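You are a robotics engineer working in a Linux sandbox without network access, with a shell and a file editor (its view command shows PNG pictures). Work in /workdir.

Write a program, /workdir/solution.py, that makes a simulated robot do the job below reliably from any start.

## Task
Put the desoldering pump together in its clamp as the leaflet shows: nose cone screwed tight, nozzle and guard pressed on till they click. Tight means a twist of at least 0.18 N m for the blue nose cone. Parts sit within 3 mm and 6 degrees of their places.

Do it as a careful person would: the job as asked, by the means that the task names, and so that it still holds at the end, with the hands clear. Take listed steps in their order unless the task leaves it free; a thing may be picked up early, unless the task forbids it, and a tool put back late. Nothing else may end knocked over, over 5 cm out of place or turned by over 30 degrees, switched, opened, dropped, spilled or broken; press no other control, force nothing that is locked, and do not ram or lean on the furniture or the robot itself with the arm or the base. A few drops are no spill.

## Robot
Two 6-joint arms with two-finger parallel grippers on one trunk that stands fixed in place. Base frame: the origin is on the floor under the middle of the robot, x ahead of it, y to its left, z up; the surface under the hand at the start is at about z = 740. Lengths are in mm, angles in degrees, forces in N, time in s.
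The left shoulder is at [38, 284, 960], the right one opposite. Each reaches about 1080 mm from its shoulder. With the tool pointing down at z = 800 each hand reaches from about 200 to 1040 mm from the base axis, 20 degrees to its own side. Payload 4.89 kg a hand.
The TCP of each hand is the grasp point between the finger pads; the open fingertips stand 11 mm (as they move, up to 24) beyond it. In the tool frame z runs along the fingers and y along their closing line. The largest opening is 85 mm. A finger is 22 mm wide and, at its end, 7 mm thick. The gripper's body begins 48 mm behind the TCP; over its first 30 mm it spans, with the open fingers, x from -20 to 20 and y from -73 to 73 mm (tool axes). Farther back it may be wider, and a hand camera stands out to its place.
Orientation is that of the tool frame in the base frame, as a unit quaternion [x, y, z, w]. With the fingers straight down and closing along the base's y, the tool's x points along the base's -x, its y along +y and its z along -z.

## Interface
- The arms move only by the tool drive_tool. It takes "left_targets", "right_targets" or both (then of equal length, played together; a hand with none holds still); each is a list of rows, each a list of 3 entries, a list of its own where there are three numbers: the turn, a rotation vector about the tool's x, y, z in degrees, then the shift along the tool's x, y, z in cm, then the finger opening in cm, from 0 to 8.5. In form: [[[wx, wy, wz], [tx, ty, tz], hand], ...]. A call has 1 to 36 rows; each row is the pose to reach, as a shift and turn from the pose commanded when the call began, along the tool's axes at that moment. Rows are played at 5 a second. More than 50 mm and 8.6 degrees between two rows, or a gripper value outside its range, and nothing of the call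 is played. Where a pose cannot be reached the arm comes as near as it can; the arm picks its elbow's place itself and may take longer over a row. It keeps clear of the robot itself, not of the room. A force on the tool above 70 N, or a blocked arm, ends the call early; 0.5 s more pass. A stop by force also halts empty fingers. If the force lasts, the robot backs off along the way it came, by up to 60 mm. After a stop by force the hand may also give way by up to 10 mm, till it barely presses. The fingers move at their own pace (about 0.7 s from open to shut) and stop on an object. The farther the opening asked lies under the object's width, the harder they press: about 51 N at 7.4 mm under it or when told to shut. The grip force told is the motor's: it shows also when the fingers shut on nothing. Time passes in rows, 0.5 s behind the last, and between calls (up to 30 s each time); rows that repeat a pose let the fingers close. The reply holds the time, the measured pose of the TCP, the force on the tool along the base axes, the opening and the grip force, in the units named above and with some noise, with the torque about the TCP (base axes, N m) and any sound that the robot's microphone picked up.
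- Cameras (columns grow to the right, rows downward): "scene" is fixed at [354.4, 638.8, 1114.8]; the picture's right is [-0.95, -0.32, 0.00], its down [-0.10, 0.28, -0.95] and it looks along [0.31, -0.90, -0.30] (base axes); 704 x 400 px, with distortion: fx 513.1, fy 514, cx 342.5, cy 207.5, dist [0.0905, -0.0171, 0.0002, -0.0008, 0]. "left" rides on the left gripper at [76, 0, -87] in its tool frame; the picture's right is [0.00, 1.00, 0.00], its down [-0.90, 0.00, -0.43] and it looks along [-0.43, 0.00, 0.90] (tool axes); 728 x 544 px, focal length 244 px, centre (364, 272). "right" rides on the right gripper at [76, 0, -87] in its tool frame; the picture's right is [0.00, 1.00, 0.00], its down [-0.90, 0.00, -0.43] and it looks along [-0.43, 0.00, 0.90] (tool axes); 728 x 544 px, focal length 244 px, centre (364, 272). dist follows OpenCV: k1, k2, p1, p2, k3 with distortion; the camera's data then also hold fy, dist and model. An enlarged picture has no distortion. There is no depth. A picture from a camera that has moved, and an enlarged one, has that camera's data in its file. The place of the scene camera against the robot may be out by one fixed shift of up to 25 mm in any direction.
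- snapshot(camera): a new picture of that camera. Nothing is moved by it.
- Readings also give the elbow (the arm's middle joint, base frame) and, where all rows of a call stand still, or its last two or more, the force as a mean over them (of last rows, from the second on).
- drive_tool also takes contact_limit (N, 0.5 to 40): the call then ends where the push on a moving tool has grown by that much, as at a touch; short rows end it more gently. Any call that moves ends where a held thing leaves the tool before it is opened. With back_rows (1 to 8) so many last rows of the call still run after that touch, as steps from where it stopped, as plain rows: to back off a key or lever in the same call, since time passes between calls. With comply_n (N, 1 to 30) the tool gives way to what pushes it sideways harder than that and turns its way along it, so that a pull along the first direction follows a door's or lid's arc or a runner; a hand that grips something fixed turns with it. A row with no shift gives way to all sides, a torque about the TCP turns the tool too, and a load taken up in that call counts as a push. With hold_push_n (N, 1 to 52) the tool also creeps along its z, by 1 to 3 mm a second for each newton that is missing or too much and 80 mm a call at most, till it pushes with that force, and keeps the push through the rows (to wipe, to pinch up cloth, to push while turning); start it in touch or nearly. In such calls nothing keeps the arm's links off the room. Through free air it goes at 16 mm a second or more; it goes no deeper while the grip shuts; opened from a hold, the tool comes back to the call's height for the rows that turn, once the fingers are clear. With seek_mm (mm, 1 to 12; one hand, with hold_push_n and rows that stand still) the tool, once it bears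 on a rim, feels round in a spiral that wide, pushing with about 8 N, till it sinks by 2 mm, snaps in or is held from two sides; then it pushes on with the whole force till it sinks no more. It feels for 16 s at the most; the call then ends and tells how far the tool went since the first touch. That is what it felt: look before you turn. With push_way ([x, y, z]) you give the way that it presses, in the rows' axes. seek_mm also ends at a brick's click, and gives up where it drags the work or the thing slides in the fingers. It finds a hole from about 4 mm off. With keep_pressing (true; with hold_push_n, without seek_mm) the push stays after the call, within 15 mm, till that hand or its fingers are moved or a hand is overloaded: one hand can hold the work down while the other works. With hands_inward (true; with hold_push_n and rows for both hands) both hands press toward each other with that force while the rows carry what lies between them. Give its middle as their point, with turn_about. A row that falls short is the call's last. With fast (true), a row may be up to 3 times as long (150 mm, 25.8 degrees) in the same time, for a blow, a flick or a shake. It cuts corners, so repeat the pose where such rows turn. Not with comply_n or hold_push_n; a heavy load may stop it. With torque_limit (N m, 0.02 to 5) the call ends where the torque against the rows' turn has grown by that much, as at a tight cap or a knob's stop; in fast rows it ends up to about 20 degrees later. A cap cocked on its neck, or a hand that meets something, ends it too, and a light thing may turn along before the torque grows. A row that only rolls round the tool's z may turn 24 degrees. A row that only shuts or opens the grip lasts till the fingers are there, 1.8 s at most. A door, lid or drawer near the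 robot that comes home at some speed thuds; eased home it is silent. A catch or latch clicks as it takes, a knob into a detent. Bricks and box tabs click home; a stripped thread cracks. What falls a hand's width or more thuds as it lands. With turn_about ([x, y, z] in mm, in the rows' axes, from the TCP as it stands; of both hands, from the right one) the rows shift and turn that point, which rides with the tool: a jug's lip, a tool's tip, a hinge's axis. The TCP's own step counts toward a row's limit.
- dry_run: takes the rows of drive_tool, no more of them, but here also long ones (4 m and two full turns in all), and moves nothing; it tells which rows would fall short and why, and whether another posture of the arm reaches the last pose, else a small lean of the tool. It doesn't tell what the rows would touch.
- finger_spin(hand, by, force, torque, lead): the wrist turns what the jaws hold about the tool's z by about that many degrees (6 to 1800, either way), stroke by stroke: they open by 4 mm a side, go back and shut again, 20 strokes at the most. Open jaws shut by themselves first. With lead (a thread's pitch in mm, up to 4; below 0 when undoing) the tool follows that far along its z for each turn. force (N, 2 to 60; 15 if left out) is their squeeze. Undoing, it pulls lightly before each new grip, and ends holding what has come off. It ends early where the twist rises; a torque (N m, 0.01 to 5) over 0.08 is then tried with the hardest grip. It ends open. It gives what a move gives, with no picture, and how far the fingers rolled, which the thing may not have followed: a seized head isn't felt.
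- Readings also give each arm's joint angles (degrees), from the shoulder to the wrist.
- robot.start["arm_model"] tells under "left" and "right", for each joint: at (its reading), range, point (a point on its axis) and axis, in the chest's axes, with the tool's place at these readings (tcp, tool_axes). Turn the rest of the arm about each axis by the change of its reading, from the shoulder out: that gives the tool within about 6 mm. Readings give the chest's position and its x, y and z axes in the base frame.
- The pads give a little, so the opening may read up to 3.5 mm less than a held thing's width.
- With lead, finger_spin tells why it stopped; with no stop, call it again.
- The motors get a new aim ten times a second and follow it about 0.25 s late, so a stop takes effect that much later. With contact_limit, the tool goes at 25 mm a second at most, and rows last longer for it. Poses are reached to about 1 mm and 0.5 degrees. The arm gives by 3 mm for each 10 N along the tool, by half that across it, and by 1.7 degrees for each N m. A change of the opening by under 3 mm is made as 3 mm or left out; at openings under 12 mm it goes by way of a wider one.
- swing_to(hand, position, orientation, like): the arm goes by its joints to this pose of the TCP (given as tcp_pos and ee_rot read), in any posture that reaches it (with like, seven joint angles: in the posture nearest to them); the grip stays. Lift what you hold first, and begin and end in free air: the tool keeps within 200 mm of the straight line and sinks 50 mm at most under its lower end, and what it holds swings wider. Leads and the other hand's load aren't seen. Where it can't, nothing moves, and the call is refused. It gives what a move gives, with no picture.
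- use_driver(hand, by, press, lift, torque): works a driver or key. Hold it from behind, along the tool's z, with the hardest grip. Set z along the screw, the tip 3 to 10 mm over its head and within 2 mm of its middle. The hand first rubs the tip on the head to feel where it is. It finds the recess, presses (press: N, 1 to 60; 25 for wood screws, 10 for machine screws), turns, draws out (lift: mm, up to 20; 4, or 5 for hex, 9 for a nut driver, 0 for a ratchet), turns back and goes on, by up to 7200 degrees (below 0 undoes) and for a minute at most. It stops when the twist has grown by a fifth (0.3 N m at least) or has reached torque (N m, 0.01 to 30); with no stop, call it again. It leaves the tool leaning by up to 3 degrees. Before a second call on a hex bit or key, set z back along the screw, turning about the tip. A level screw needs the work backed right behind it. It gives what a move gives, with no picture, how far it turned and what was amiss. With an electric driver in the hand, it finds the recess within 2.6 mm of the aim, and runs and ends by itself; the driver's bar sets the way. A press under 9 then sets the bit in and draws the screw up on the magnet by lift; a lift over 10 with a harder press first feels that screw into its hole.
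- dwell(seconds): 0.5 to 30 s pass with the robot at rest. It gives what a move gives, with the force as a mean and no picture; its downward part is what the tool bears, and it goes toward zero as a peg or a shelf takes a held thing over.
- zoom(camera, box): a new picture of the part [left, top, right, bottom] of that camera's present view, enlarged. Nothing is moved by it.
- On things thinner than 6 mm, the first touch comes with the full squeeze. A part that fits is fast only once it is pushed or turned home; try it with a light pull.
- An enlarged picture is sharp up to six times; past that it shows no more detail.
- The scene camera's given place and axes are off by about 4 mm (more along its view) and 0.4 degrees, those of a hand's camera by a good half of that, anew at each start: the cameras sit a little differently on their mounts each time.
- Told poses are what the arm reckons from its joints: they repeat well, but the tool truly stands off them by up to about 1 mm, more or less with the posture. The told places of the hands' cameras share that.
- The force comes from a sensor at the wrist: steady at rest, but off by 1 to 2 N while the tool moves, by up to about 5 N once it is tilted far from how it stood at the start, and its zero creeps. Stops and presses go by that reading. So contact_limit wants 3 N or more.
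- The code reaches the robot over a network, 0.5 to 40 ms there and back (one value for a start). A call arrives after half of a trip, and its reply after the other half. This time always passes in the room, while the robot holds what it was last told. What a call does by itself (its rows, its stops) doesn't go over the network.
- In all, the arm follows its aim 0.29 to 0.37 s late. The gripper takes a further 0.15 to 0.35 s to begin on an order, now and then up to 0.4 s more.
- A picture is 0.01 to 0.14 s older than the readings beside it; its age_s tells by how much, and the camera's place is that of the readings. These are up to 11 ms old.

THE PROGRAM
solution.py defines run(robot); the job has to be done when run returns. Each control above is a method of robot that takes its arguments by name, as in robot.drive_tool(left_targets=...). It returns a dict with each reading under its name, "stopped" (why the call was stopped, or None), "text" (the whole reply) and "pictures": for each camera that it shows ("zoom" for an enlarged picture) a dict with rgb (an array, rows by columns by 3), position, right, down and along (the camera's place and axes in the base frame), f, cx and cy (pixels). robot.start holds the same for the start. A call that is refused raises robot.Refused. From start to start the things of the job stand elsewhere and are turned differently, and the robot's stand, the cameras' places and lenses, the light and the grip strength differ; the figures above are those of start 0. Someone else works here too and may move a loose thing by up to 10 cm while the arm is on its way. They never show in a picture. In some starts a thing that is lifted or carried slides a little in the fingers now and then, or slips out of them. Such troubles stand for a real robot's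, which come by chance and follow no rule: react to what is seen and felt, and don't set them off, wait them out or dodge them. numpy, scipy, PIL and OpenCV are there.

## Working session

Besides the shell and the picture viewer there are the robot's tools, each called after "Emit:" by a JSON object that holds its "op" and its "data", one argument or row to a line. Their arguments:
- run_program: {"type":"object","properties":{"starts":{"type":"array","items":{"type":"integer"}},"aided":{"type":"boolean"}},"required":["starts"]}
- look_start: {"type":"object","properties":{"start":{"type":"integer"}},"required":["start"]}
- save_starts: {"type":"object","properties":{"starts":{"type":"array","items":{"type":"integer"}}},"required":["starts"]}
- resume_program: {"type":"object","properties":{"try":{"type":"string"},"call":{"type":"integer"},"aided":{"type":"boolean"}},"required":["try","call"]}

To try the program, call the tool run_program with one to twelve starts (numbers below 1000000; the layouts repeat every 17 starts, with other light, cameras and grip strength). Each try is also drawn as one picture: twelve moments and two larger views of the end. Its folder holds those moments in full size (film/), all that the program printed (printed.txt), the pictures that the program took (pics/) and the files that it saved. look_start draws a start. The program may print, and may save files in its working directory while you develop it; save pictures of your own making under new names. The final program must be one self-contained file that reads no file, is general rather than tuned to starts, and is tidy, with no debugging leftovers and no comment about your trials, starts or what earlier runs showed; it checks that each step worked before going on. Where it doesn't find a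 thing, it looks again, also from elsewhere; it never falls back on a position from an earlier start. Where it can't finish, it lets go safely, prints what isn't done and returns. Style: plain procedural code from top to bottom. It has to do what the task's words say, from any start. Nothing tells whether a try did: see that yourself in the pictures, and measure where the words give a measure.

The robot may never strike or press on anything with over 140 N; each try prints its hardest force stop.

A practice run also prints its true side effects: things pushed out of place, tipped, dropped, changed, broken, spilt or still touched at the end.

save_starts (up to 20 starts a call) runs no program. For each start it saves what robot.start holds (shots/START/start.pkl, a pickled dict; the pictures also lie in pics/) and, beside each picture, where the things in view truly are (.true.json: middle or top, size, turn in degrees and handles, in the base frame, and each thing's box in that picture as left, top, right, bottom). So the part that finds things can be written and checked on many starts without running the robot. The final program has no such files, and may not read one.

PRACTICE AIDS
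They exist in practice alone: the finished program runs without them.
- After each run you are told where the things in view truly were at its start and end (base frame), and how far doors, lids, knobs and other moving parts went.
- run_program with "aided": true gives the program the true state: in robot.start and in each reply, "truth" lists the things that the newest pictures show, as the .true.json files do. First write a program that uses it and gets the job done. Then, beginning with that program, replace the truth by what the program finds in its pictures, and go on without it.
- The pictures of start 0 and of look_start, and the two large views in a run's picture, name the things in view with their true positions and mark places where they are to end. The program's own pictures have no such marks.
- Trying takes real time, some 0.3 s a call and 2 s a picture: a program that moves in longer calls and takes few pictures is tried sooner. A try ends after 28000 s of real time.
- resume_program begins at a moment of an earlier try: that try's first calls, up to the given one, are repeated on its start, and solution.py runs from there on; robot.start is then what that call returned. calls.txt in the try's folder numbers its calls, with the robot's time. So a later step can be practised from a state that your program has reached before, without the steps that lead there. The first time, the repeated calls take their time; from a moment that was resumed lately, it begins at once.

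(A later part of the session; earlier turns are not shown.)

```bash
cd /workdir && cat src/b_vision.py src/c_map.py
```

```text
# ---------------------------------------------------------------- reading pictures

def make_view(picture, white, fix, hands):
    """A picture with its corrected camera, its colours against the table's, and the hands' poses."""
    left, _, right = np.linalg.svd([picture["right"], picture["down"], picture["along"]])
    rgb = cv2.GaussianBlur(picture["rgb"].astype(np.float32), (0, 0), 1.1) / white.astype(np.float32)
    total = rgb.sum(2) + 0.06
    view = {"at": np.array(picture["position"], float), "axes": left @ right, "f": picture["f"],
            "centre": np.array([picture["cx"], picture["cy"]]) - 0.5, "hands": hands,
            "tones": np.sqrt(rgb + 0.025) * 210, "light": np.log(total / 3), "tints": {},
            "red": (rgb[..., 0] - rgb[..., 1]) / total, "blue": (rgb[..., 2] - rgb[..., 1]) / total}
    move_camera(view, fix)
    return view


def move_camera(view, change):
    """Shift and turn a view's camera, both in the camera's own axes."""
    view["at"] = view["at"] + change[:3] @ view["axes"]
    view["axes"] = Rotation.from_rotvec(change[3:], degrees=True).as_matrix() @ view["axes"]


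def project(view, points):
    local = (points - view["at"]) @ view["axes"].T
    return view["centre"] + view["f"] * local[..., :2] / np.maximum(local[..., 2:], 1.0)


def ray(view, pixel):
    return unit(np.append((pixel - view["centre"]) / view["f"], 1) @ view["axes"])


def pixels_per_mm(view, point):
    return view["f"] / max(1.0, (point - view["at"]) @ view["axes"][2])


def in_picture(view, pixels):
    return ((pixels > 3) & (pixels < np.array(view["light"].shape[::-1]) - 4)).all(-1)


def sample(image, pixels):
    """The image's values at an array of pixels."""
    flat = pixels.reshape(-1, 2).astype(np.float32)
    rows = np.vstack([flat, np.zeros((-len(flat) % 256, 2), np.float32)]).reshape(-1, 256, 2)
    values = cv2.remap(image, rows, None, cv2.INTER_LINEAR, borderMode=cv2.BORDER_REPLICATE)
    return values.reshape(-1, *image.shape[2:])[:len(flat)].reshape(pixels.shape[:-1] + image.shape[2:])


def disc(diameter):
    return cv2.getStructuringElement(cv2.MORPH_ELLIPSE, (int(diameter) | 1,) * 2)


def coils(view, scale):
    """Where thin grey lines lie close together, as the turns of the spring do."""
    light, kernel = view["light"], disc(max(4.0, 2.4 * scale))
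    thin = cv2.morphologyEx(light, cv2.MORPH_CLOSE, kernel) - cv2.morphologyEx(light, cv2.MORPH_OPEN, kernel)
    warmth = view["red"] - view["blue"]
    grey = cv2.dilate(ramp(warmth, 0.1, 0.03) * ramp(view["blue"], 0.2, 0.12), disc(1.2 * scale))
    wire = ramp(thin, 0.07, 0.2) * grey
    filled = cv2.morphologyEx(wire, cv2.MORPH_CLOSE, disc(6.5 * scale))
    return cv2.GaussianBlur(cv2.morphologyEx(filled, cv2.MORPH_OPEN, disc(8 * scale)), (0, 0), 0.5 * scale)


def tint(view, colour, near=None):
    """How well each pixel has a colour, from 0 to 1. The spring's "wire" needs a point to judge sizes by."""
    if colour not in view["tints"]:
        red, blue, light = view["red"], view["blue"], view["light"]
        warmth = red - blue
        rules = {
            "blue": lambda: ramp(blue, 0.17, 0.25),
            "glossy blue": lambda: 0.5 * ramp(warmth, 0.0, -0.08) * ramp(blue, 0.03, 0.08) + 0.5 * ramp(blue, 0.12, 0.22),
            "cloth": lambda: ramp(blue, 0.11, 0.15),
            "orange": lambda: ramp(warmth, 0.2, 0.3) * ramp(red + 0.4 * blue, 0.01, 0.04) * ramp(blue, -0.08, -0.13),
            "yellow": lambda: ramp(blue, -0.13, -0.2) * ramp(red + 0.4 * blue, 0.04, 0.01),
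            "red": lambda: ramp(red + 0.8 * blue, 0.07, 0.15),
            "white": lambda: ramp(warmth, 0.0, -0.05) * ramp(blue, 0.14, 0.1) * ramp(light, -1.2, -0.7),
            "black": lambda: ramp(warmth, 0.04, -0.02) * ramp(blue, 0.18, 0.13) * ramp(light, -0.5, -0.9),
            "board": lambda: ramp(warmth, 0.05, 0.09) * ramp(warmth, 0.27, 0.21),
            "wood": lambda: ramp(warmth, -0.055, -0.035) * ramp(warmth, 0.27, 0.21),
            "wire": lambda: coils(view, pixels_per_mm(view, near)),
        }
        view["tints"][colour] = rules[colour]().astype(np.float32)
    return view["tints"][colour]


def tones(view, thing):
    """The picture in which a thing's edges are sought."""
    if thing[0] == "spring":
        return np.dstack([tint(view, "wire", middle(thing)) * 100] * 3)
    return view["tones"]


def hidden(view, points, blockers):
    """Which points lie behind a hand or behind one of the blocking things."""
    covered = np.zeros(len(points), bool)
    for position, rotation, opening in view["hands"]:
        eye = (view["at"] - position) @ rotation
        sight = (points - view["at"]) @ rotation + 1e-9
        for low, high in hand_boxes(opening)[:-1]:
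            first, second = (low - eye) / sight, (high - eye) / sight
            enter, leave = np.minimum(first, second).max(1), np.maximum(first, second).min(1)
            covered |= (enter < leave) & (leave > 0) & (enter < 0.997)
    for name, at, axis in blockers:
        local, eye = (points - at) @ frame(axis), (view["at"] - at) @ frame(axis)
        steps, distances = np.r_[np.geomspace(1.0, 55, 37), np.arange(61, 400, 6)], np.linalg.norm(local, axis=1)
        size = np.linalg.norm(SHAPES[name]["profile"], axis=1).max()
        steps = steps[(steps > distances.min(initial=400) - size) & (steps < distances.max(initial=0) + size)]
        covered |= inside(SHAPES[name], local + steps[:, None, None] * unit(eye - local)).any(0)
    return covered


def shape_edges(shape, eye, spacing):
    """Rims and flanks of a shape that face the eye: rows of point, tangent, normal and is-a-silhouette."""
    profile, normals = shape["profile"], shape["normals"]
    rows = []
    for i, (radius, height) in enumerate(profile):
        if radius > 0:
            around = np.linspace(0, 2 * np.pi, max(12, int(2 * np.pi * radius / spacing)), endpoint=False)
            ring = np.column_stack([np.cos(around), np.sin(around), 0 * around])
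            points = radius * ring + height * UP
            below, above = [ring * normal[0] + UP * normal[1] for normal in (normals[i - 1], normals[i])]
            sees_below, sees_above = [((eye - points) * normal).sum(1) > 0 for normal in (below, above)]
            bend = normals[i - 1][0] * normals[i][1] - normals[i - 1][1] * normals[i][0]
            brink = sees_below ^ sees_above
            keep = (brink & (bend > 0)) | (sees_below & sees_above & (abs(bend) > 0.6))
            rows.append(np.column_stack([points, ring[:, [1, 0, 2]] * [-1, 1, 0], unit(below + above), brink])[keep])
        (next_radius, next_height), (outward, upward) = profile[(i + 1) % len(profile)], normals[i]
        count = int(np.hypot(next_radius - radius, next_height - height) / spacing)
        if outward > 0.05 and count:
            grazing = (radius - upward * (eye[2] - height) / outward) / max(np.hypot(*eye[:2]), 1e-6)
            for sign in (-1, 1) if abs(grazing) < 1 else ():
                ring = level(np.degrees(np.arctan2(eye[1], eye[0]) + sign * np.arccos(grazing)))
                start, end = radius * ring + height * UP, next_radius * ring + next_height * UP
                points = start + (np.arange(count)[:, None] + 0.5) / count * (end - start)
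                rest = np.r_[unit(end - start), ring * outward + UP * upward, 1]
                rows.append(np.column_stack([points, np.tile(rest, (count, 1))]))
    return np.vstack(rows)


def outline(view, thing, blockers, rough=False):
    """A thing's visible edges: points, their pixels, outward directions in the picture, and which are outermost."""
    name, at, axis = thing
    shape, axes = SHAPES[name], frame(axis)
    eye = (view["at"] - at) @ axes
    rows = shape_edges(shape, eye, 1.5 if rough else 1.0)
    if name == "barrel":  # Its ribs and its thread have only a rough edge, the flange and the rim a clean one.
        rows = rows[rows[:, 2] > -40 if rough else (rows[:, 2] > -0.1) | (abs(rows[:, 2] + 14.5) < 2.6)]
    start = rows[:, :3] + 0.25 * rows[:, 6:9]
    sight = np.geomspace(0.5, 70, 36)[:, None, None] * unit(eye - start)
    outermost = (rows[:, 9] > 0) & ~inside(shape, start - sight).any(0)
    points = at + rows[:, :3] @ axes.T
    pixels = project(view, points)
    seen = ~inside(shape, start + sight).any(0) & ~hidden(view, points, blockers) & in_picture(view, pixels)
    if name == "spring":
        seen &= outermost
    outward = unit(project(view, points + 0.1 * rows[:, 3:6] @ axes.T) - pixels)[:, ::-1] * [1, -1]
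    facing = ((project(view, points + 0.1 * rows[:, 6:9] @ axes.T) - pixels) * outward).sum(1)
    outward *= np.where(facing < 0, -1, 1)[:, None]
    return points[seen], pixels[seen], outward[seen], outermost[seen]


def members(group, blockers):
    """Each thing of a group, with all that may hide it."""
    return [(thing, [*blockers, *group[:i], *group[i + 1:]]) for i, thing in enumerate(group)]


def slide(views, group, blockers, reach, axes=BASE_AXES):
    """Shift a group of things by up to reach (along the axes) to where its silhouettes fit best.

    Gives the score and the shifted group.
    """
    shifts = np.stack(np.meshgrid(*[np.arange(-int(r), int(r) + 1.0) for r in np.broadcast_to(reach, 3)]), -1)
    shifts = shifts.reshape(-1, 3) @ axes.T
    scores = -0.001 * np.linalg.norm(shifts, axis=1)
    for view in views:
        total, count = 0.0, 0
        for thing, hiding in members(group, blockers):
            _, pixels, outward, outermost = outline(view, thing, hiding, rough=True)
            if not outermost.any():
                continue
            scale = pixels_per_mm(view, middle(thing))
            moves = (project(view, middle(thing) + shifts) - project(view, middle(thing))) / scale
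            low = moves.min(0)
            grid = np.stack(np.meshgrid(*[np.arange(a, b + 1.2, 1.2) for a, b in zip(low, moves.max(0))]), -1)
            colour = tint(view, COLOURS[thing[0]], middle(thing))
            image = np.dstack([tones(view, thing), cv2.dilate(colour, disc(2 * SHEEN.get(thing[0], 0) * scale))])
            within, without = [sample(image, (grid.reshape(-1, 1, 2) + side * outward[outermost]) * scale + pixels[outermost])
                               for side in (-1, 1)]
            contrast = np.minimum(abs(within - without)[..., :3].max(2) / 25, 1)
            fit = (0.35 * (1 + contrast) * within[..., 3] + 0.3 * contrast - 0.35 * without[..., 3]).sum(1)
            total, count = total + sample(fit.reshape(grid.shape[:2]), (moves - low) / 1.2), count + outermost.sum()
        scores += total / max(count, 12) / len(views)
    return scores.max(), [(name, at + shifts[scores.argmax()], axis) for name, at, axis in group]


def match(view, thing, blockers, reach, inner=False):
    """Seek the picture's edges across a thing's silhouette, and across its inner edges if asked.

    Gives the points, how far out each edge lies (mm), its weight, how a shift of the point would change
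    that distance, how well the pixels just inside have the thing's colour, and which points are outermost.
    """
    points, pixels, outward, outermost = outline(view, thing, blockers)
    if not inner:
        points, pixels, outward, outermost = [column[outermost] for column in (points, pixels, outward, outermost)]
    if not len(points):
        return points, np.zeros(0), np.zeros(0), points, np.zeros(0), outermost
    scale = pixels_per_mm(view, middle(thing))
    steps = np.arange(-max(3, int(2 * reach * scale)) - 1, max(3, int(2 * reach * scale)) + 2)
    lines = pixels[:, None] + steps[:, None] * outward[:, None]
    image, along = tones(view, thing), (outward[:, ::-1] * [1, -1])[:, None]
    profile = sum(sample(image, lines + k * along) for k in (-2, 0, 2)) / 3
    slope, steps = np.linalg.norm(profile[:, 2:] - profile[:, :-2], axis=2), steps[1:-1]
    colour = sample(tint(view, COLOURS[thing[0]], middle(thing)), lines[:, 1:-1] - 0.6 * scale * outward[:, None])
    peaks = (slope[:, 1:-1] >= slope[:, 2:]) & (slope[:, 1:-1] > slope[:, :-2])
    merit = (np.sqrt(slope) * (0.4 + colour) * np.exp(-0.5 * (steps / max(reach * scale, 1.5)) ** 2))[:, 1:-1] * peaks
    rows, best = np.arange(len(points)), merit.argmax(1) + 1
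    before, peak, after = slope[rows, best - 1], slope[rows, best], slope[rows, best + 1]
    offset = steps[best] + np.clip(0.5 * (before - after) / np.minimum(before - 2 * peak + after, -1e-6), -1, 1)
    weight = ramp(peak, 3, 12) * (merit.max(1) > 0) * (0.3 + 0.7 * colour[rows, best])
    depthward = -(outward * (pixels - view["centre"])).sum(1) / view["f"]
    gradient = np.column_stack([outward, depthward]) @ view["axes"]
    return points, offset / scale, weight, gradient, colour[rows, best], outermost


def refine(views, group, blockers, reaches, shift, tilt=0, axes=BASE_AXES, camera=(0,) * 6):
    """Fit a group of things to the edges in the views, and move their cameras if these are given play.

    shift and tilt (along and about the axes) and camera tell how far each may be out.
    Gives the group and the cameras' change.
    """
    play = np.r_[np.broadcast_to(shift, 3), np.broadcast_to(tilt, 3), camera] + 1e-4
    total = np.zeros(12)
    for reach in reaches:
        slopes, offsets, weights, pivot = [], [], [], middle(group[0])
        for view, (thing, hiding) in itertools.product(views, members(group, blockers)):
            points, offset, weight, gradient, _, _ = match(view, thing, hiding, reach, inner=reach < 0.5)
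            local = gradient @ view["axes"].T
            slopes.append(np.hstack([gradient @ axes, np.radians(np.cross(points - pivot, gradient)) @ axes, -local,
                                     np.radians(np.cross((points - view["at"]) @ view["axes"].T, local))]))
            offsets.append(offset)
            weights.append(weight)
        slopes, offsets, weights = np.vstack(slopes), np.concatenate(offsets), np.concatenate(weights)
        step, spread = np.zeros(12), reach
        for _ in range(5):
            weighted = slopes.T * weights / (1 + ((slopes @ step - offsets) / spread) ** 2)
            step = np.linalg.solve(weighted @ slopes + np.diag(play ** -2), weighted @ offsets - total / play ** 2)
            spread = reach / 2.5
        total += step
        swing = Rotation.from_rotvec(axes @ step[3:6], degrees=True).as_matrix()
        group = [(name, pivot + axes @ step[:3] + swing @ (at - pivot), swing @ axis) for name, at, axis in group]
        for view in views:
            move_camera(view, step[6:])
    return group, total[6:]


def support(views, group, blockers):
    """The share of a group's silhouettes that the views bear out by an edge and by colour."""
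    votes = [np.zeros(10)]
    for view, (thing, hiding) in itertools.product(views, members(group, blockers)):
        tolerance = 1.0 if thing[0] == "spring" else 0.45
        _, offset, weight, _, colour, _ = match(view, thing, hiding, 1.5 * tolerance)
        votes.append((abs(offset) < tolerance) * ramp(weight, 0, 0.15) * (0.4 + 0.6 * colour))
< truncated lines 262-265 >
...ner_support(views, thing, blockers):
    """How far the views speak for or against a thing's inner edges; it tells a part's two ends apart."""
    votes, count = 0.0, 10
    for view in views:
        _, offset, weight, _, _, outermost = match(view, thing, blockers, 0.45, inner=True)
        votes += ((abs(offset) < 0.4) * ramp(weight, 0, 0.2) - 0.3)[~outermost].sum()
        count += outermost.sum()
    return votes / count


def ripple(view, rim):
    """How strongly light and dark take turns down the far side of the barrel's bore, as on the spring's coils."""
    sight = unit(rim - view["at"])
    arc = np.array([level(heading(sight) + off) for off in range(-25, 26, 2)]) * SHAPES["spring"]["radius"]
    depths = np.arange(10, np.clip(19 / np.tan(np.radians(angle(sight, -UP))), 20, 45), 0.25)
    shade = sample(view["tones"][..., 2], project(view, rim + arc - depths[:, None, None] * UP)).mean(1)[:, None]
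    return np.std(cv2.GaussianBlur(shade, (0, 0), 1.5) - cv2.GaussianBlur(shade, (0, 0), 10))


def best_fit(views, guesses, blockers, reach, tilt, axes=BASE_AXES):
    """Try the guesses, each moved by up to reach, and fit the most likely ones. Gives a thing and its support."""
    tries = sorted((slide(views, [guess], blockers, reach, axes) for guess in guesses), key=lambda entry: -entry[0])
    reaches = (2, 1.5, 1.5, 1, 1, 0.8) if guesses[0][0] == "spring" else (2, 1.5, 1, 0.7, 0.5, 0.4, 0.3)
    fits = [refine(views, group, blockers, reaches, np.clip(reach, 0.2, 5), tilt, axes)[0] for _, group in tries[:5]]
    best = max(fits, key=lambda group: support(views, group, blockers) + inner_support(views, group[0], blockers))
    return best[0], support(views, best, blockers)


def agree_on(views, group, blockers):
    """Shift each view until a group of things fits it. What the shifts have in common is put down to the group.

    The first view counts most. Gives the support, the shifted views and the place of the group's first thing.
    """
    fitted, slopes, offsets = [dict(view) for view in views], [0.3 * BASE_AXES], [np.zeros(3)]
    for view, weight in zip(fitted, (2, 1)):
        change = refine([view], group, blockers, (1.5, 1, 0.7, 0.5, 0.4, 0.3), 0, camera=(1.5, 1.5, 0, 0, 0, 0))[1]
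        slopes.append(weight * view["axes"][:2])
        offsets.append(-weight * change[:2])
    share = min(support([view], group, blockers) for view in fitted)
    shift = np.linalg.lstsq(np.vstack(slopes), np.concatenate(offsets), rcond=None)[0] * [1, 1, 0]
    for view in fitted:
        view["at"] = view["at"] + shift
    return share, fitted, group[0][1] + shift


def fit_camera(views, rim):
    """One camera's error and the barrel's rim, from pictures of the barrel taken in many poses of the hand."""
    slopes, offsets = [], []
    for view in views:
        local = view["axes"] @ (rim - view["at"])
        seen = slide([view], [("barrel", rim, UP)], (), 12)[1][0][1]
        miss = (project(view, seen) - project(view, rim)) / pixels_per_mm(view, rim)
        for direction, offset in zip(np.column_stack([np.eye(2), -local[:2] / local[2]]), miss):
            slopes.append(np.r_[direction @ view["axes"], -direction])
            offsets.append(offset)
    slopes = np.array(slopes)
    rough = np.linalg.solve(slopes.T @ slopes + np.diag([0.01, 0.01, 1, 0.02, 0.02, 0.02]), slopes.T @ offsets)
    fix = np.r_[rough[3:], 0, 0, 0]
    for view in views:
        move_camera(view, fix)
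    (barrel,), change = refine(views, [("barrel", rim + rough[:3], UP)], (), (2, 2, 1.5, 1, 0.7, 0.5, 0.4, 0.3),
                               (5, 5, 0.3), camera=(3, 3, 3, 0.12, 0.12, 0.12))
    return fix + change, barrel[1]


# ---------------------------------------------------------------- the table as a whole

def map_points(height, step=1):
    x, y = np.meshgrid(np.arange(0, MAP_SIZE[0], step), np.arange(0, MAP_SIZE[1], step), indexing="ij")
    return np.dstack([x + MAP_CORNER[0], y + MAP_CORNER[1], np.full(x.shape, height)])


def cells(points):
    index = np.clip(points[..., :2] - MAP_CORNER + 0.5, 0, np.subtract(MAP_SIZE, 1)).astype(int)
    return index[..., 0], index[..., 1]


def rectangle(centre, yaw, size):
    """The cells of a map that a rectangle covers."""
    corners = np.array([(-1, -1), (-1, 1), (1, 1), (1, -1)]) * size / 2 @ turn(UP, yaw)[:2, :2].T + centre
    return cv2.fillPoly(np.zeros(MAP_SIZE, np.uint8), [np.column_stack(cells(corners)[::-1]).astype(np.int32)], 1) > 0


def circle(centre, radius):
    row, column = cells(centre)
    return cv2.circle(np.zeros(MAP_SIZE, np.uint8), (int(column), int(row)), radius, 1, -1) > 0


def mean_tint(views, colour, points):
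    """A colour's share at the points, as a mean over the views that show them."""
    total, count = 0.0, 0.01
    for view in views:
        pixels = project(view, points)
        seen = in_picture(view, pixels)
        total, count = total + seen * sample(tint(view, colour), pixels), count + seen
    return (total / count).astype(np.float32)


def spot_barrel(views):
    """Where a blue column stands on a dark foot with bare table round it: the score and the column's rim."""
    places = map_points(CLAMP_TOP, 4)
    column = np.mean([mean_tint(views, "blue", places + UP * height) for height in (75, 90, 105, 120)], 0)
    foot, around = [cv2.filter2D(mean_tint(views, colour, places), -1, ring / ring.sum())
                    for colour, ring in (("black", disc(24) * 1.0), ("wood", disc(46) - np.pad(disc(38), 4) * 1.0))]
    scores = cv2.GaussianBlur(column, (0, 0), 2) * foot * around
    best = np.unravel_index(scores.argmax(), scores.shape)
    return scores[best], places[best] + UP * (RIM - CLAMP_TOP)


def fit_rectangle(field, size, centre, reach):
    """Fit a rectangle round a bright patch of a map: the score, its centre and its turn."""
    along = np.linspace(-0.9, 0.9, 19)
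    border = np.vstack([np.column_stack([along, 0 * along + side])[:, ::flip] for side in (-1, 1) for flip in (-1, 1)])
    inward = -border * (abs(border) == 1)
    border, yaw = border * size / 2, 0.0
    for reach, span, band in ((reach, 90, 5), (3, 4, 2)):
        steps = np.linspace(-reach, reach, 13)
        shifts = centre - MAP_CORNER + np.stack(np.meshgrid(steps, steps), -1).reshape(-1, 1, 2)
        smooth, tries = cv2.GaussianBlur(field, (0, 0), band / 1.5).T.copy(), []
        for trial in yaw + np.linspace(-span, span, 49):
            within, without = [sample(smooth, shifts + (border + side * inward) @ turn(UP, trial)[:2, :2].T)
                               for side in (band, -band)]
            scores = (within - without).mean(1)
            tries.append((scores.max(), shifts[scores.argmax(), 0] + MAP_CORNER, trial))
        score, centre, yaw = max(tries, key=lambda entry: entry[0])
    return score, centre, yaw


def make_board(kind, centre, yaw):
    """A board with its holders, each under the name of the part that it carries."""
    places = [np.r_[centre, BOARD_TOP] + turn(UP, yaw) @ [x, y, 0] for _, x, y, _, _ in HOLDERS[kind]]
    return {"kind": kind, "centre": centre, "yaw": yaw,
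            "holders": {part: (shape, place, UP) for (shape, _, _, part, _), place in zip(HOLDERS[kind], places)},
            "rests": {part: place + UP * height for (_, _, _, part, height), place in zip(HOLDERS[kind], places)}}


def board_evidence(views, board, earlier):
    """What speaks for a reading of a board: its socket's edge, parts on their holders, and where it lay before."""
    socket, edges = next(iter(board["holders"].values())), [0.0]
    shifts = np.array(list(itertools.product(range(-2, 3), repeat=2)))[:, None]
    for view in views:
        points, pixels, outward, _ = outline(view, socket, ())
        bore = np.linalg.norm((points - socket[1])[:, :2], axis=1) < SHAPES[socket[0]]["radius"] - 1
        if len(points) > 80:
            image = np.dstack([view["light"], tint(view, "board")])
            within, without = [sample(image, shifts + pixels + side * outward) for side in (-1.5, 1.5)]
            steps = np.minimum(abs(within - without)[..., 0], 0.2) * within[..., 1] * np.maximum(without[..., 1], bore)
            edges.append(steps.mean(1).max())
    parts = sum(mean_tint(views, COLOURS[part], skin((part, place, UP))[::7]).mean()
                for part, place in board["rests"].items() if part != "spring")
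    memory = sum(np.cos(np.radians(old["yaw"] - board["yaw"])) for old in earlier
                 if old["kind"] == board["kind"] and np.linalg.norm(old["centre"] - board["centre"]) < 130)
    return 10 * max(edges) + parts + memory


def find_boards(views, earlier):
    """The boards in the views. One that has not moved keeps its earlier, closer measurements."""
    field, readings = mean_tint(views, "board", map_points(BOARD_TOP)), []
    for _ in HOLDERS:
        share = cv2.blur(field, (141, 141))
        start = np.unravel_index(share.argmax(), share.shape) + MAP_CORNER
        score, centre, yaw = fit_rectangle(field, BOARD_SIZE, start, 18)
        field[rectangle(centre, yaw, np.add(BOARD_SIZE, 8))] = 0
        if score > 0.25:
            boards = [make_board(kind, centre, way) for kind in range(len(HOLDERS)) for way in (yaw, yaw + 180)]
            readings.append([(board_evidence(views, board, earlier), board) for board in boards])
    choices = [choice for choice in itertools.product(*readings)
               if len({board["kind"] for _, board in choice}) == len(choice)]
    best = max(choices, key=lambda choice: sum(evidence for evidence, _ in choice))
    return [next((old for old in earlier if np.linalg.norm(old["centre"] - board["centre"]) < 4
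                  and angle(level(old["yaw"]), level(board["yaw"])) < 3), board) for _, board in best]


def solid(mask, closing, opening):
    """A mask with its gaps filled and its specks removed."""
    closed = cv2.morphologyEx(mask.astype(np.uint8), cv2.MORPH_CLOSE, closing)
    return cv2.morphologyEx(closed, cv2.MORPH_OPEN, opening) > 0


def map_ground(views, rim, boards):
    """The heights of table, boards, clamp, cloth and leaflet, and the cells where bare table was seen."""
    points = map_points(TABLE, 3)
    wood, cloth, other = [np.zeros(points.shape[:2], bool) for _ in range(3)]
    for view in views:
        pixels = project(view, points)
        seen = in_picture(view, pixels) & ~hidden(view, points.reshape(-1, 3), ()).reshape(wood.shape)
        wooden = sample(tint(view, "wood"), pixels) > 0.5
        wood |= seen & wooden
        seen &= sample(barrel_mask(view, rim, 30), pixels) == 0
        cloth |= seen & (sample(tint(view, "cloth"), pixels) > 0.5)
        other |= seen & ~wooden
    _, centre, yaw = fit_rectangle(1 - mean_tint(views, "wood", map_points(CLAMP_TOP)), CLAMP_SIZE, rim[:2], 3)
    clamp = rectangle(centre, yaw, np.add(CLAMP_SIZE, 3))
    other &= ~rectangle(centre, yaw, np.add(CLAMP_SIZE, 30))[::3, ::3]
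    cloth = solid(solid(cloth & ~wood, disc(5), disc(15)), disc(25), disc(21))
    paper = solid(other & ~cloth, disc(5), np.ones((5, 31), np.uint8))
    paper = solid(paper, np.ones((1, 61), np.uint8), disc(1))
    slope = np.minimum(1.5 * 3 * np.maximum.accumulate(paper, 0).cumsum(0), CLUTTER_TOP - TABLE)
    clutter = np.maximum(slope, 100 * cv2.dilate(cloth.astype(np.uint8), disc(7))).astype(np.float32)
    ground = TABLE + cv2.resize(cv2.dilate(clutter, disc(7)), None, fx=3, fy=3)[:MAP_SIZE[0], :MAP_SIZE[1]]
    raised = [(rectangle(board["centre"], board["yaw"], np.add(BOARD_SIZE, 4)), BOARD_TOP) for board in boards]
    for area, top in raised + [(clamp, CLAMP_TOP)] + [(circle(rim, radius), top) for radius, top in CLAMP_COLUMNS]:
        ground[area] = np.maximum(ground[area], top)
    behind, beside = np.moveaxis(map_points(TABLE)[..., :2] - rim[:2], 2, 0)
    ground[(behind + 0.27 * abs(beside) > ROOM_BEHIND) | (abs(beside) + 0.27 * abs(behind) > ROOM_BESIDE)] = WALL_TOP
    return ground, np.kron(wood, np.ones((3, 3), bool))[:MAP_SIZE[0], :MAP_SIZE[1]] & (ground == TABLE)


def barrel_mask(view, rim, radius):
    ends = np.round(project(view, np.array([rim + UP * 40, rim - UP * 135]))).astype(int).tolist()
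    width = min(1000, int(2 * radius * pixels_per_mm(view, rim)) + 1)
    return cv2.line(np.zeros(view["light"].shape, np.uint8), *ends, 1, width)


def resting_guesses(name, point, sight):
    """A part in each way it may rest at the height of the boards, with its middle on a line of sight."""
    guesses = []
    for tilt in RESTING_TILTS[name]:
        height = BOARD_TOP - skin(centred(name, np.zeros(3), turn(level(0), tilt) @ UP))[:, 2].min()
        ways = [0] if tilt % 180 == 0 else range(0, 180, 10) if tilt == 90 and name in REVERSIBLE else range(0, 360, 20)
        centre = point + sight * (height - point[2]) / sight[2]
        guesses += [centred(name, centre, turn(level(way), tilt).round(9) @ UP) for way in ways]
    return guesses


def spot_part(views, name, rim, ground):
    """Patches of a part's colour and size, the most likely one first. Each comes as a list of guesses."""
    shape, patches = SHAPES[name], []
    least, most = sorted([np.pi * shape["radius"] ** 2, 2 * shape["radius"] * shape["high"]])
    for view in views:
        strength = tint(view, COLOURS[name], view["at"] + view["axes"][2] * 400)
        mask = (strength > (0.25 if name == "spring" else 0.6)) & (barrel_mask(view, rim, 17) == 0)
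        if name == "seal":  # The clamp's foot is black too, but not as dark.
            mask &= cv2.morphologyEx(view["light"], cv2.MORPH_BLACKHAT, disc(41)) > 0.2
            mask = solid(mask, disc(1), disc(5))
        _, labels, stats, centres = cv2.connectedComponentsWithStats(mask.astype(np.uint8))
        for label in np.flatnonzero(stats[:, cv2.CC_STAT_AREA] > 15)[1:]:
            sight = ray(view, centres[label])
            place = view["at"] + sight * (BOARD_TOP - view["at"][2]) / min(sight[2], -0.1)
            area = stats[label, cv2.CC_STAT_AREA] / pixels_per_mm(view, place) ** 2
            on_table = sight[2] < -0.3 and place[0] > MAP_CORNER[0] and ground[cells(place)] < TABLE + 45
            if on_table and 0.15 * least < area < 2.5 * most and not hidden(view, place[None], ())[0]:
                patch = (labels == label).astype(np.uint8)
                around = cv2.dilate(patch, disc(25)) > cv2.dilate(patch, disc(9))
                setting = max(tint(view, "wood")[around].mean(), 0.7 * (np.linalg.norm((place - rim)[:2]) < 75))
                likelihood = min(1, area / (0.6 * least)) * (0.2 + setting) * strength[patch > 0].mean()
                patches.append((likelihood, view, place, sight))
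    spots = []
    for likelihood, view, place, sight in sorted(patches, key=lambda entry: -entry[0])[:6]:
        guesses = resting_guesses(name, place, sight)
        score = max(slide([view], [guess], (), (8, 8, 0))[0] for guess in guesses[:2] + guesses[2::3])
        spots.append((likelihood * score, guesses))
    return [guesses for _, guesses in sorted(spots, key=lambda entry: -entry[0])]
```

```bash
cd /workdir && cat src/d_move.py
```

```text
# ---------------------------------------------------------------- moving

def hand_pose(world, hand):
    reply = world["reply"]
    return np.array(reply[hand + "_tcp_pos"], float), Rotation.from_quat(reply[hand + "_ee_rot"]).as_matrix()


def between(start, goal, share):
    twist = Rotation.from_matrix(start[1].T @ goal[1]).as_rotvec()
    return start[0] + share * (goal[0] - start[0]), start[1] @ Rotation.from_rotvec(share * twist).as_matrix()


def turn_between(first, second):
    return np.degrees(Rotation.from_matrix(first.T @ second).magnitude())


def shifted(pose, shift):
    return pose[0] + shift, pose[1]


def backed_off(pose, distance):
    return shifted(pose, -distance * pose[1][:, 2])


def drive(world, hand, poses, **options):
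    """Play a list of poses on one hand, with the opening last asked of it. Tells whether the move ran through."""
    for first in range(0, len(poses), 36):
        position, rotation = world["aim"][hand]
        batch = poses[first:first + 36]
        rows = [[Rotation.from_matrix(rotation.T @ axes).as_rotvec(degrees=True).tolist(),
                 (rotation.T @ (place - position) / 10).tolist(), world["opening"][hand] / 10] for place, axes in batch]
        world["reply"] = world["robot"].drive_tool(**{hand + "_targets": rows}, **options)
        world["clicked"] |= any(sound in str(world["reply"].get("heard")) for sound in ("snap", "click"))
        reached = hand_pose(world, hand)
        # Every move lands a little off its aim, so the reckoned aim follows the readings only in part.
        arrived = np.linalg.norm(reached[0] - batch[-1][0]) < 1.5 and turn_between(reached[1], batch[-1][1]) < 1.2
        world["aim"][hand] = between(batch[-1], reached, 0.3) if arrived and not world["reply"]["stopped"] else reached
        if world["reply"]["stopped"]:
            return False
    return True


def line(start, goal, step):
    """Poses along a straight line, the start left out."""
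    count = int(max(np.linalg.norm(goal[0] - start[0]) / step, turn_between(start[1], goal[1]) / 7)) + 1
    return [between(start, goal, share) for share in np.arange(1, count + 1) / count]


def move(world, hand, goal, step=30.0, **options):
    """Move along a straight line, and stand still for one more row."""
    return drive(world, hand, line(world["aim"][hand], goal, step) + [goal], **options)


def set_fingers(world, hand, opening):
    if opening != world["opening"][hand]:
        world["opening"][hand] = float(opening)
        drive(world, hand, [world["aim"][hand]] * 3)


def gripping(world, hand):
    reply = world["reply"]
    return reply[hand + "_gripper_force"] > 3 and reply[hand + "_opening"] > world["opening"][hand] + 0.5


def check_grip(world, hand, name):
    if not gripping(world, hand):
        raise Setback(f"the {name} slipped out of the fingers")


def stack(world):
    """The barrel and the parts that have been put on it, as far as they show."""
    return [("barrel", world["rim"], UP)] + [(name, world["rim"] + offset, axis)
                                             for name, offset, axis in world["mounted"].values() if name != "spring"]


def surroundings(world, name=None):
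    """All turned things on the table but the named part."""
    holders = [holder for board in world["boards"] for holder in board["holders"].values()]
    return holders + [part for other, part in world["parts"].items() if other != name]


def height_map(world, things):
    heights = world["ground"].copy()
    for thing in things:
        points = skin(thing)
        np.maximum.at(heights, cells(points), points[:, 2])
    return heights


def hand_hull(hand, pose, opening, spacing, forearm=False):
    """Points on a hand and its wrist and, if asked, on its forearm."""
    ball = unit(box_points([((-1, -1, -1), (1, 1, 1))], spacing / 40)) * HOUSING_RADIUS
    housings = solve_arm(hand, pose)[2]
    centres = np.vstack([housings[:2], np.linspace(*housings[2:], 6 if forearm else 1)])
    return np.vstack([pose[0] + hand_points(round(opening), spacing) @ pose[1].T, *(centres[:, None] + ball)])


def headroom(world, hand, pose, heights):
    """How far a hand, and what it holds, would be above the heights."""
    points = hand_hull(hand, pose, world["reply"][hand + "_opening"], 14)
    if world["held"][hand]:
        points = np.vstack([points, skin(from_tool(pose, world["held"][hand]))[::20]])
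    return (points[:, 2] - heights[cells(points)]).min()


def elbow_room(world, hand, pose):
    """How far a hand and its forearm would be from the other ones."""
    poses = {hand: pose, OTHER[hand]: hand_pose(world, OTHER[hand])}
    return cdist(*[hand_hull(each, poses[each], WIDE_OPEN, 30, forearm=True) for each in poses]).min()


def sweep(hand, start, goal):
    """Poses from one pose to another, the start left out, as the joints would take the hand there."""
    first, last = solve_arm(hand, start)[0], solve_arm(hand, goal)[0]
    poses = [arm_pose(hand, joints) for joints in np.linspace(first, last, 13)]
    count = int(12 * max(max(np.linalg.norm(a[0] - b[0]) / 35, turn_between(a[1], b[1]) / 7.5)
                         for a, b in zip(poses, poses[1:]))) + 1
    return [arm_pose(hand, joints) for joints in np.linspace(first, last, count + 1)[1:]]


def find_way(world, hand, goal):
    """Poses that lead to a goal: directly if the way is clear, else up, across and down again. None if there are none."""
    heights = np.minimum(cv2.dilate(height_map(world, surroundings(world) + stack(world)), disc(17)), CLUTTER_TOP)
    start = world["aim"][hand]
    room = min(25, elbow_room(world, hand, start) - 1)
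    for cruise in (0, 880, 920, 960, 1000, 1040, 1080, 1130):
        first, last = [within_reach(hand, shifted(end, UP * (cruise - end[0][2])), end[0]) if cruise > end[0][2] else end
                       for end in (start, goal)]
        across = sweep(hand, first, last)
        poses = line(start, first, 35) * (first is not start) + across + line(last, goal, 35) * (last is not goal)
        finely = (between(*ends, share) for ends in zip([first] + across, across) for share in np.linspace(0, 1, 5))
        if (all(end is start or reachable(hand, end, 0, 12) for end in (first, last))
                and all(headroom(world, hand, pose, heights) > 8 for pose in finely)
                and all(elbow_room(world, hand, pose) > room for pose in poses)):
            return poses + [goal]
    return None


def travel(world, hand, goal):
    """Take a hand to a pose, and the other hand out of its way if need be."""
    way, other = find_way(world, hand, goal), OTHER[hand]
    if way is None and not parked(world, other) and find_way(world, other, parking(world, other)):
        park(world, other)
        way = find_way(world, hand, goal)
    if way is None:
        raise Setback(f"no clear way for the {hand} hand")
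    if not drive(world, hand, way):
        raise Setback(f"the {hand} hand was stopped on its way: {world['reply']['stopped']}")
    if np.linalg.norm(hand_pose(world, hand)[0] - goal[0]) > 15:
        raise Setback(f"the {hand} hand fell short of its goal")


def parking(world, hand):
    return np.array([world["rim"][0] / 2 + 100, world["rim"][1] + 310 * SIDE[hand], 1070.0]), DOWN_TOOL


def parked(world, hand):
    return np.linalg.norm(hand_pose(world, hand)[0] - parking(world, hand)[0]) < 60


def park(world, hand):
    if not parked(world, hand):
        travel(world, hand, parking(world, hand))


# ---------------------------------------------------------------- looking

def look(world, hand, point, size):
    """An enlarged picture from a hand's camera, centred on a point and about size high there."""
    position, rotation = hand_pose(world, hand)
    x, y, z = turn([0, 1, 0], CAMERA_TILT) @ (rotation.T @ (point - position) - CAMERA_PLACE)
    half = np.clip(FOCAL_LENGTH * size / 2 / max(z, 1), 45.5, 270) * PICTURE_HALF / PICTURE_HALF[1]
    centre = np.clip(PICTURE_HALF + FOCAL_LENGTH * np.array([y, -x]) / max(z, 1), half, 2 * PICTURE_HALF - half)
    box = np.r_[centre - half, centre + half].astype(int).tolist()
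    picture = world["robot"].zoom(camera=hand, box=box)["pictures"]["zoom"]
    if hand not in world["white"]:
        pixels = picture["rgb"].reshape(-1, 3).astype(float)
        warm = pixels[pixels[:, 0] >= np.minimum(pixels[:, 2], np.median(pixels[:, 0]))]
        world["white"][hand] = np.median(warm[warm.sum(1) >= np.median(warm.sum(1))], 0)
    hands = [(*hand_pose(world, each), world["reply"][each + "_opening"]) for each in SIDE]
    return make_view(picture, world["white"][hand], world["fix"][hand], hands)


def facing(point, yaw, pitch, distance):
    """The pose in which a hand's camera looks straight at a point."""
    rotation = pointing(yaw, pitch)
    sight = rotation @ turn([0, 1, 0], -CAMERA_TILT)[:, 2]
    return point - distance * sight - rotation @ CAMERA_PLACE, rotation


def camera_place(pose):
    return pose[0] + pose[1] @ CAMERA_PLACE


def viewpoint(world, hand, target, marks, blockers, pitch, distance, other_eye):
    """A free pose from which a hand sees each set of marks well, and from another side than another eye does."""
    heights = cv2.dilate(height_map(world, surroundings(world) + stack(world)), disc(17))
    other, choices = OTHER[hand], []
    hands = [(*hand_pose(world, other), world["reply"][other + "_opening"])]
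    for yaw, further in itertools.product(range(-120, 121, 15), (0, 60)):
        pose = within_reach(hand, facing(target, yaw, pitch, distance + further), target)
        if reachable(hand, pose) and headroom(world, hand, pose, heights) > 25 and elbow_room(world, hand, pose) > 35:
            eye = {"at": camera_place(pose), "hands": hands}
            sight = unit(eye["at"] - target)
            path = target + np.arange(40, 250, 10)[:, None] * sight
            seen = np.prod([(~hidden(eye, points[::len(points) // 70], blockers)).mean() for points in marks])
            seen *= (path[:, 2] > world["ground"][cells(path)]).all()
            apart = 1 if other_eye is None else np.linalg.norm(np.cross(sight, unit(other_eye - target)))
            way = np.linalg.norm(pose[0] - hand_pose(world, hand)[0])
            cost = abs(yaw + 50 * SIDE[hand]) / 500 + further / 400 + way / 4000
            choices.append((2.5 * np.sqrt(seen) * apart - cost, pose))
    for _, pose in sorted(choices, key=lambda entry: -entry[0]):
        if find_way(world, hand, pose):
            return pose
    raise Setback(f"the {hand} hand has no place to look from")


def overview(world, centre):
    """A picture from each hand of the table round a place."""
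    targets = {hand: np.array([centre[0], centre[1] + 160 * SIDE[hand], TABLE]) for hand in SIDE}
    poses = {hand: within_reach(hand, (targets[hand] + [20, 0, 320], DOWN_TOOL), targets[hand]) for hand in SIDE}
    for hand in sorted(SIDE, key=lambda hand: -elbow_room(world, hand, poses[hand])):
        world["opening"][hand] = world["opening"][hand] if world["held"][hand] else WIDE_OPEN
        travel(world, hand, poses[hand])
    return [look(world, hand, targets[hand], 470) for hand in SIDE]


def outlooks(centre):
    """Places round a centre from which to look for something that is not where it should be."""
    shifts = [(0, 0), (-190, 0), (-30, 130), (-30, -130), (-260, 110), (-260, -110)]
    return [np.clip(centre[:2] + shift, (400, -250), (860, 250)) for shift in shifts]


def survey(world):
    """Find the barrel, map the table round it, and forget the parts that are no longer where they were."""
    for centre in outlooks(world["rim"]):
        views = overview(world, centre)
        score, rim = spot_barrel(views)
        if score > 0.2:
            break
    else:
        raise Setback("the barrel is not to be seen")
    if np.linalg.norm(rim[:2] - centre) > 70:
        views = overview(world, outlooks(rim)[0])
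        rim = spot_barrel(views)[1]
    things = [(name, at + rim - world["rim"], axis) for name, at, axis in stack(world)]
    rim = slide(views, things, (), (12, 12, 0))[1][0][1]
    if np.linalg.norm(rim - world["rim"]) > 5:
        world["rim"] = rim
    world["views"], world["boards"] = views, find_boards(views, world["boards"])
    world["ground"], world["bare"] = map_ground(views, world["rim"], world["boards"])
    for name, part in list(world["parts"].items()):
        showing = [view for view in views if in_picture(view, project(view, middle(part)))]
        scores = [slide([view], [part], surroundings(world, name), (4, 4, 0))[0] for view in showing]
        if scores and max(scores) < 0.3 and name != "spring":
            del world["parts"][name]


def calibrate(world, hand):
    """Find a hand camera's error from pictures of the barrel, taken from several sides."""
    side, rim, views = SIDE[hand], world["rim"], []
    park(world, OTHER[hand])
    poses = [(rim + shift, pointing(yaw)) for shift, yaw in
             (((-40, 60 * side, 130), 0), ((0, 0, 60), 80 * side), ((50, 50 * side, 50), 0), ((-10, 0, 60), 0),
              ((0, 0, 60), -80 * side))]
    poses += [backed_off((rim, pointing(yaw, 45)), 70) for yaw in (-55 * side, 10 * side)]
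    for pose in poses:
        travel(world, hand, within_reach(hand, pose, rim))
        views.append(look(world, hand, rim - UP * 8, 70))
        if slide(views[-1:], stack(world), (), 10)[0] < 0.3:
            raise Setback("the barrel is not where it was")
    fix, rim = fit_camera(views, rim)
    if sorted(support([view], [("barrel", rim, UP)], ()) for view in views)[1] < 0.35:
        raise Setback(f"the {hand} camera's pictures of the barrel do not agree")
    world["fix"][hand], world["rim"] = world["fix"][hand] + fix, np.r_[rim[:2], RIM]


def settled(world, part):
    """A part as it rests on its holder or on the ground, and whether either is near enough to bear it."""
    name, at, axis = part
    if min(angle(axis, UP), angle(axis, -UP)) < 6:
        part = name, at, axis = centred(name, middle(part), UP * np.sign(axis[2]))
    for board in world["boards"]:
        if name in board["rests"] and axis[2] == 1 and np.linalg.norm((at - board["rests"][name]) * [1, 1, 0.8]) < 7:
            return (name, np.r_[at[:2], board["rests"][name][2]], axis), True
    points = skin(part)
    gap = (points[:, 2] - cv2.erode(world["ground"], disc(5))[cells(points)]).min()
    return ((name, at - UP * gap, axis), True) if abs(gap) < 6 else (part, False)


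def inspect(world, name, guesses):
    """Look at a part from two sides and note how it lies. Tells whether it is there."""
    target = np.mean([middle(guess) for guess in guesses], 0)
    hand = "left" if target[1] > world["rim"][1] else "right"
    blockers, views = surroundings(world, name) + stack(world), []
    park(world, OTHER[hand])
    for _ in range(2):
        other_eye = views[0]["at"] if views else None
        travel(world, hand, viewpoint(world, hand, target, [skin(guesses[0])], blockers, 10, 350, other_eye))
        views.append(look(world, hand, target, 150 if name == "spring" else 100))
    part, share = best_fit(views, guesses, blockers, (15, 15, 13), 15)
    if name == "spring" and len(guesses) > 1:  # Often only a stretch of it is spotted.
        part, share = best_fit(views, [part], blockers, (3, 3, 45), 15, frame(part[2]))
    showing, whole = [sum(outline(view, part, hiding)[3].sum() for view in views) for hiding in (blockers, ())]
    if share < 0.3 or showing < 0.35 * whole:
        return False
    world["parts"][name] = settled(world, part)[0]
    return True


def find_part(world, name, widely):
    """Seek a part in the latest survey and, if asked, from other places too. Tells whether it was found."""
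    on_peg = [[(name, board["rests"][name], UP)] for board in world["boards"] if name == "spring" and name in board["rests"]]
    if any(inspect(world, name, guesses) for guesses in on_peg):
        return True
    tried = []
    for centre in [None] + (outlooks(world["rim"])[1:] if widely else []):
        views = world["views"] if centre is None else overview(world, centre)
        for guesses in spot_part(views, name, world["rim"], world["ground"])[:3 if widely else 1]:
            if all(np.linalg.norm(guesses[-1][1] - place) > 15 for place in tried):
                tried.append(guesses[-1][1])
                with contextlib.suppress(Setback):
                    if inspect(world, name, guesses):
                        return True
    return False
```

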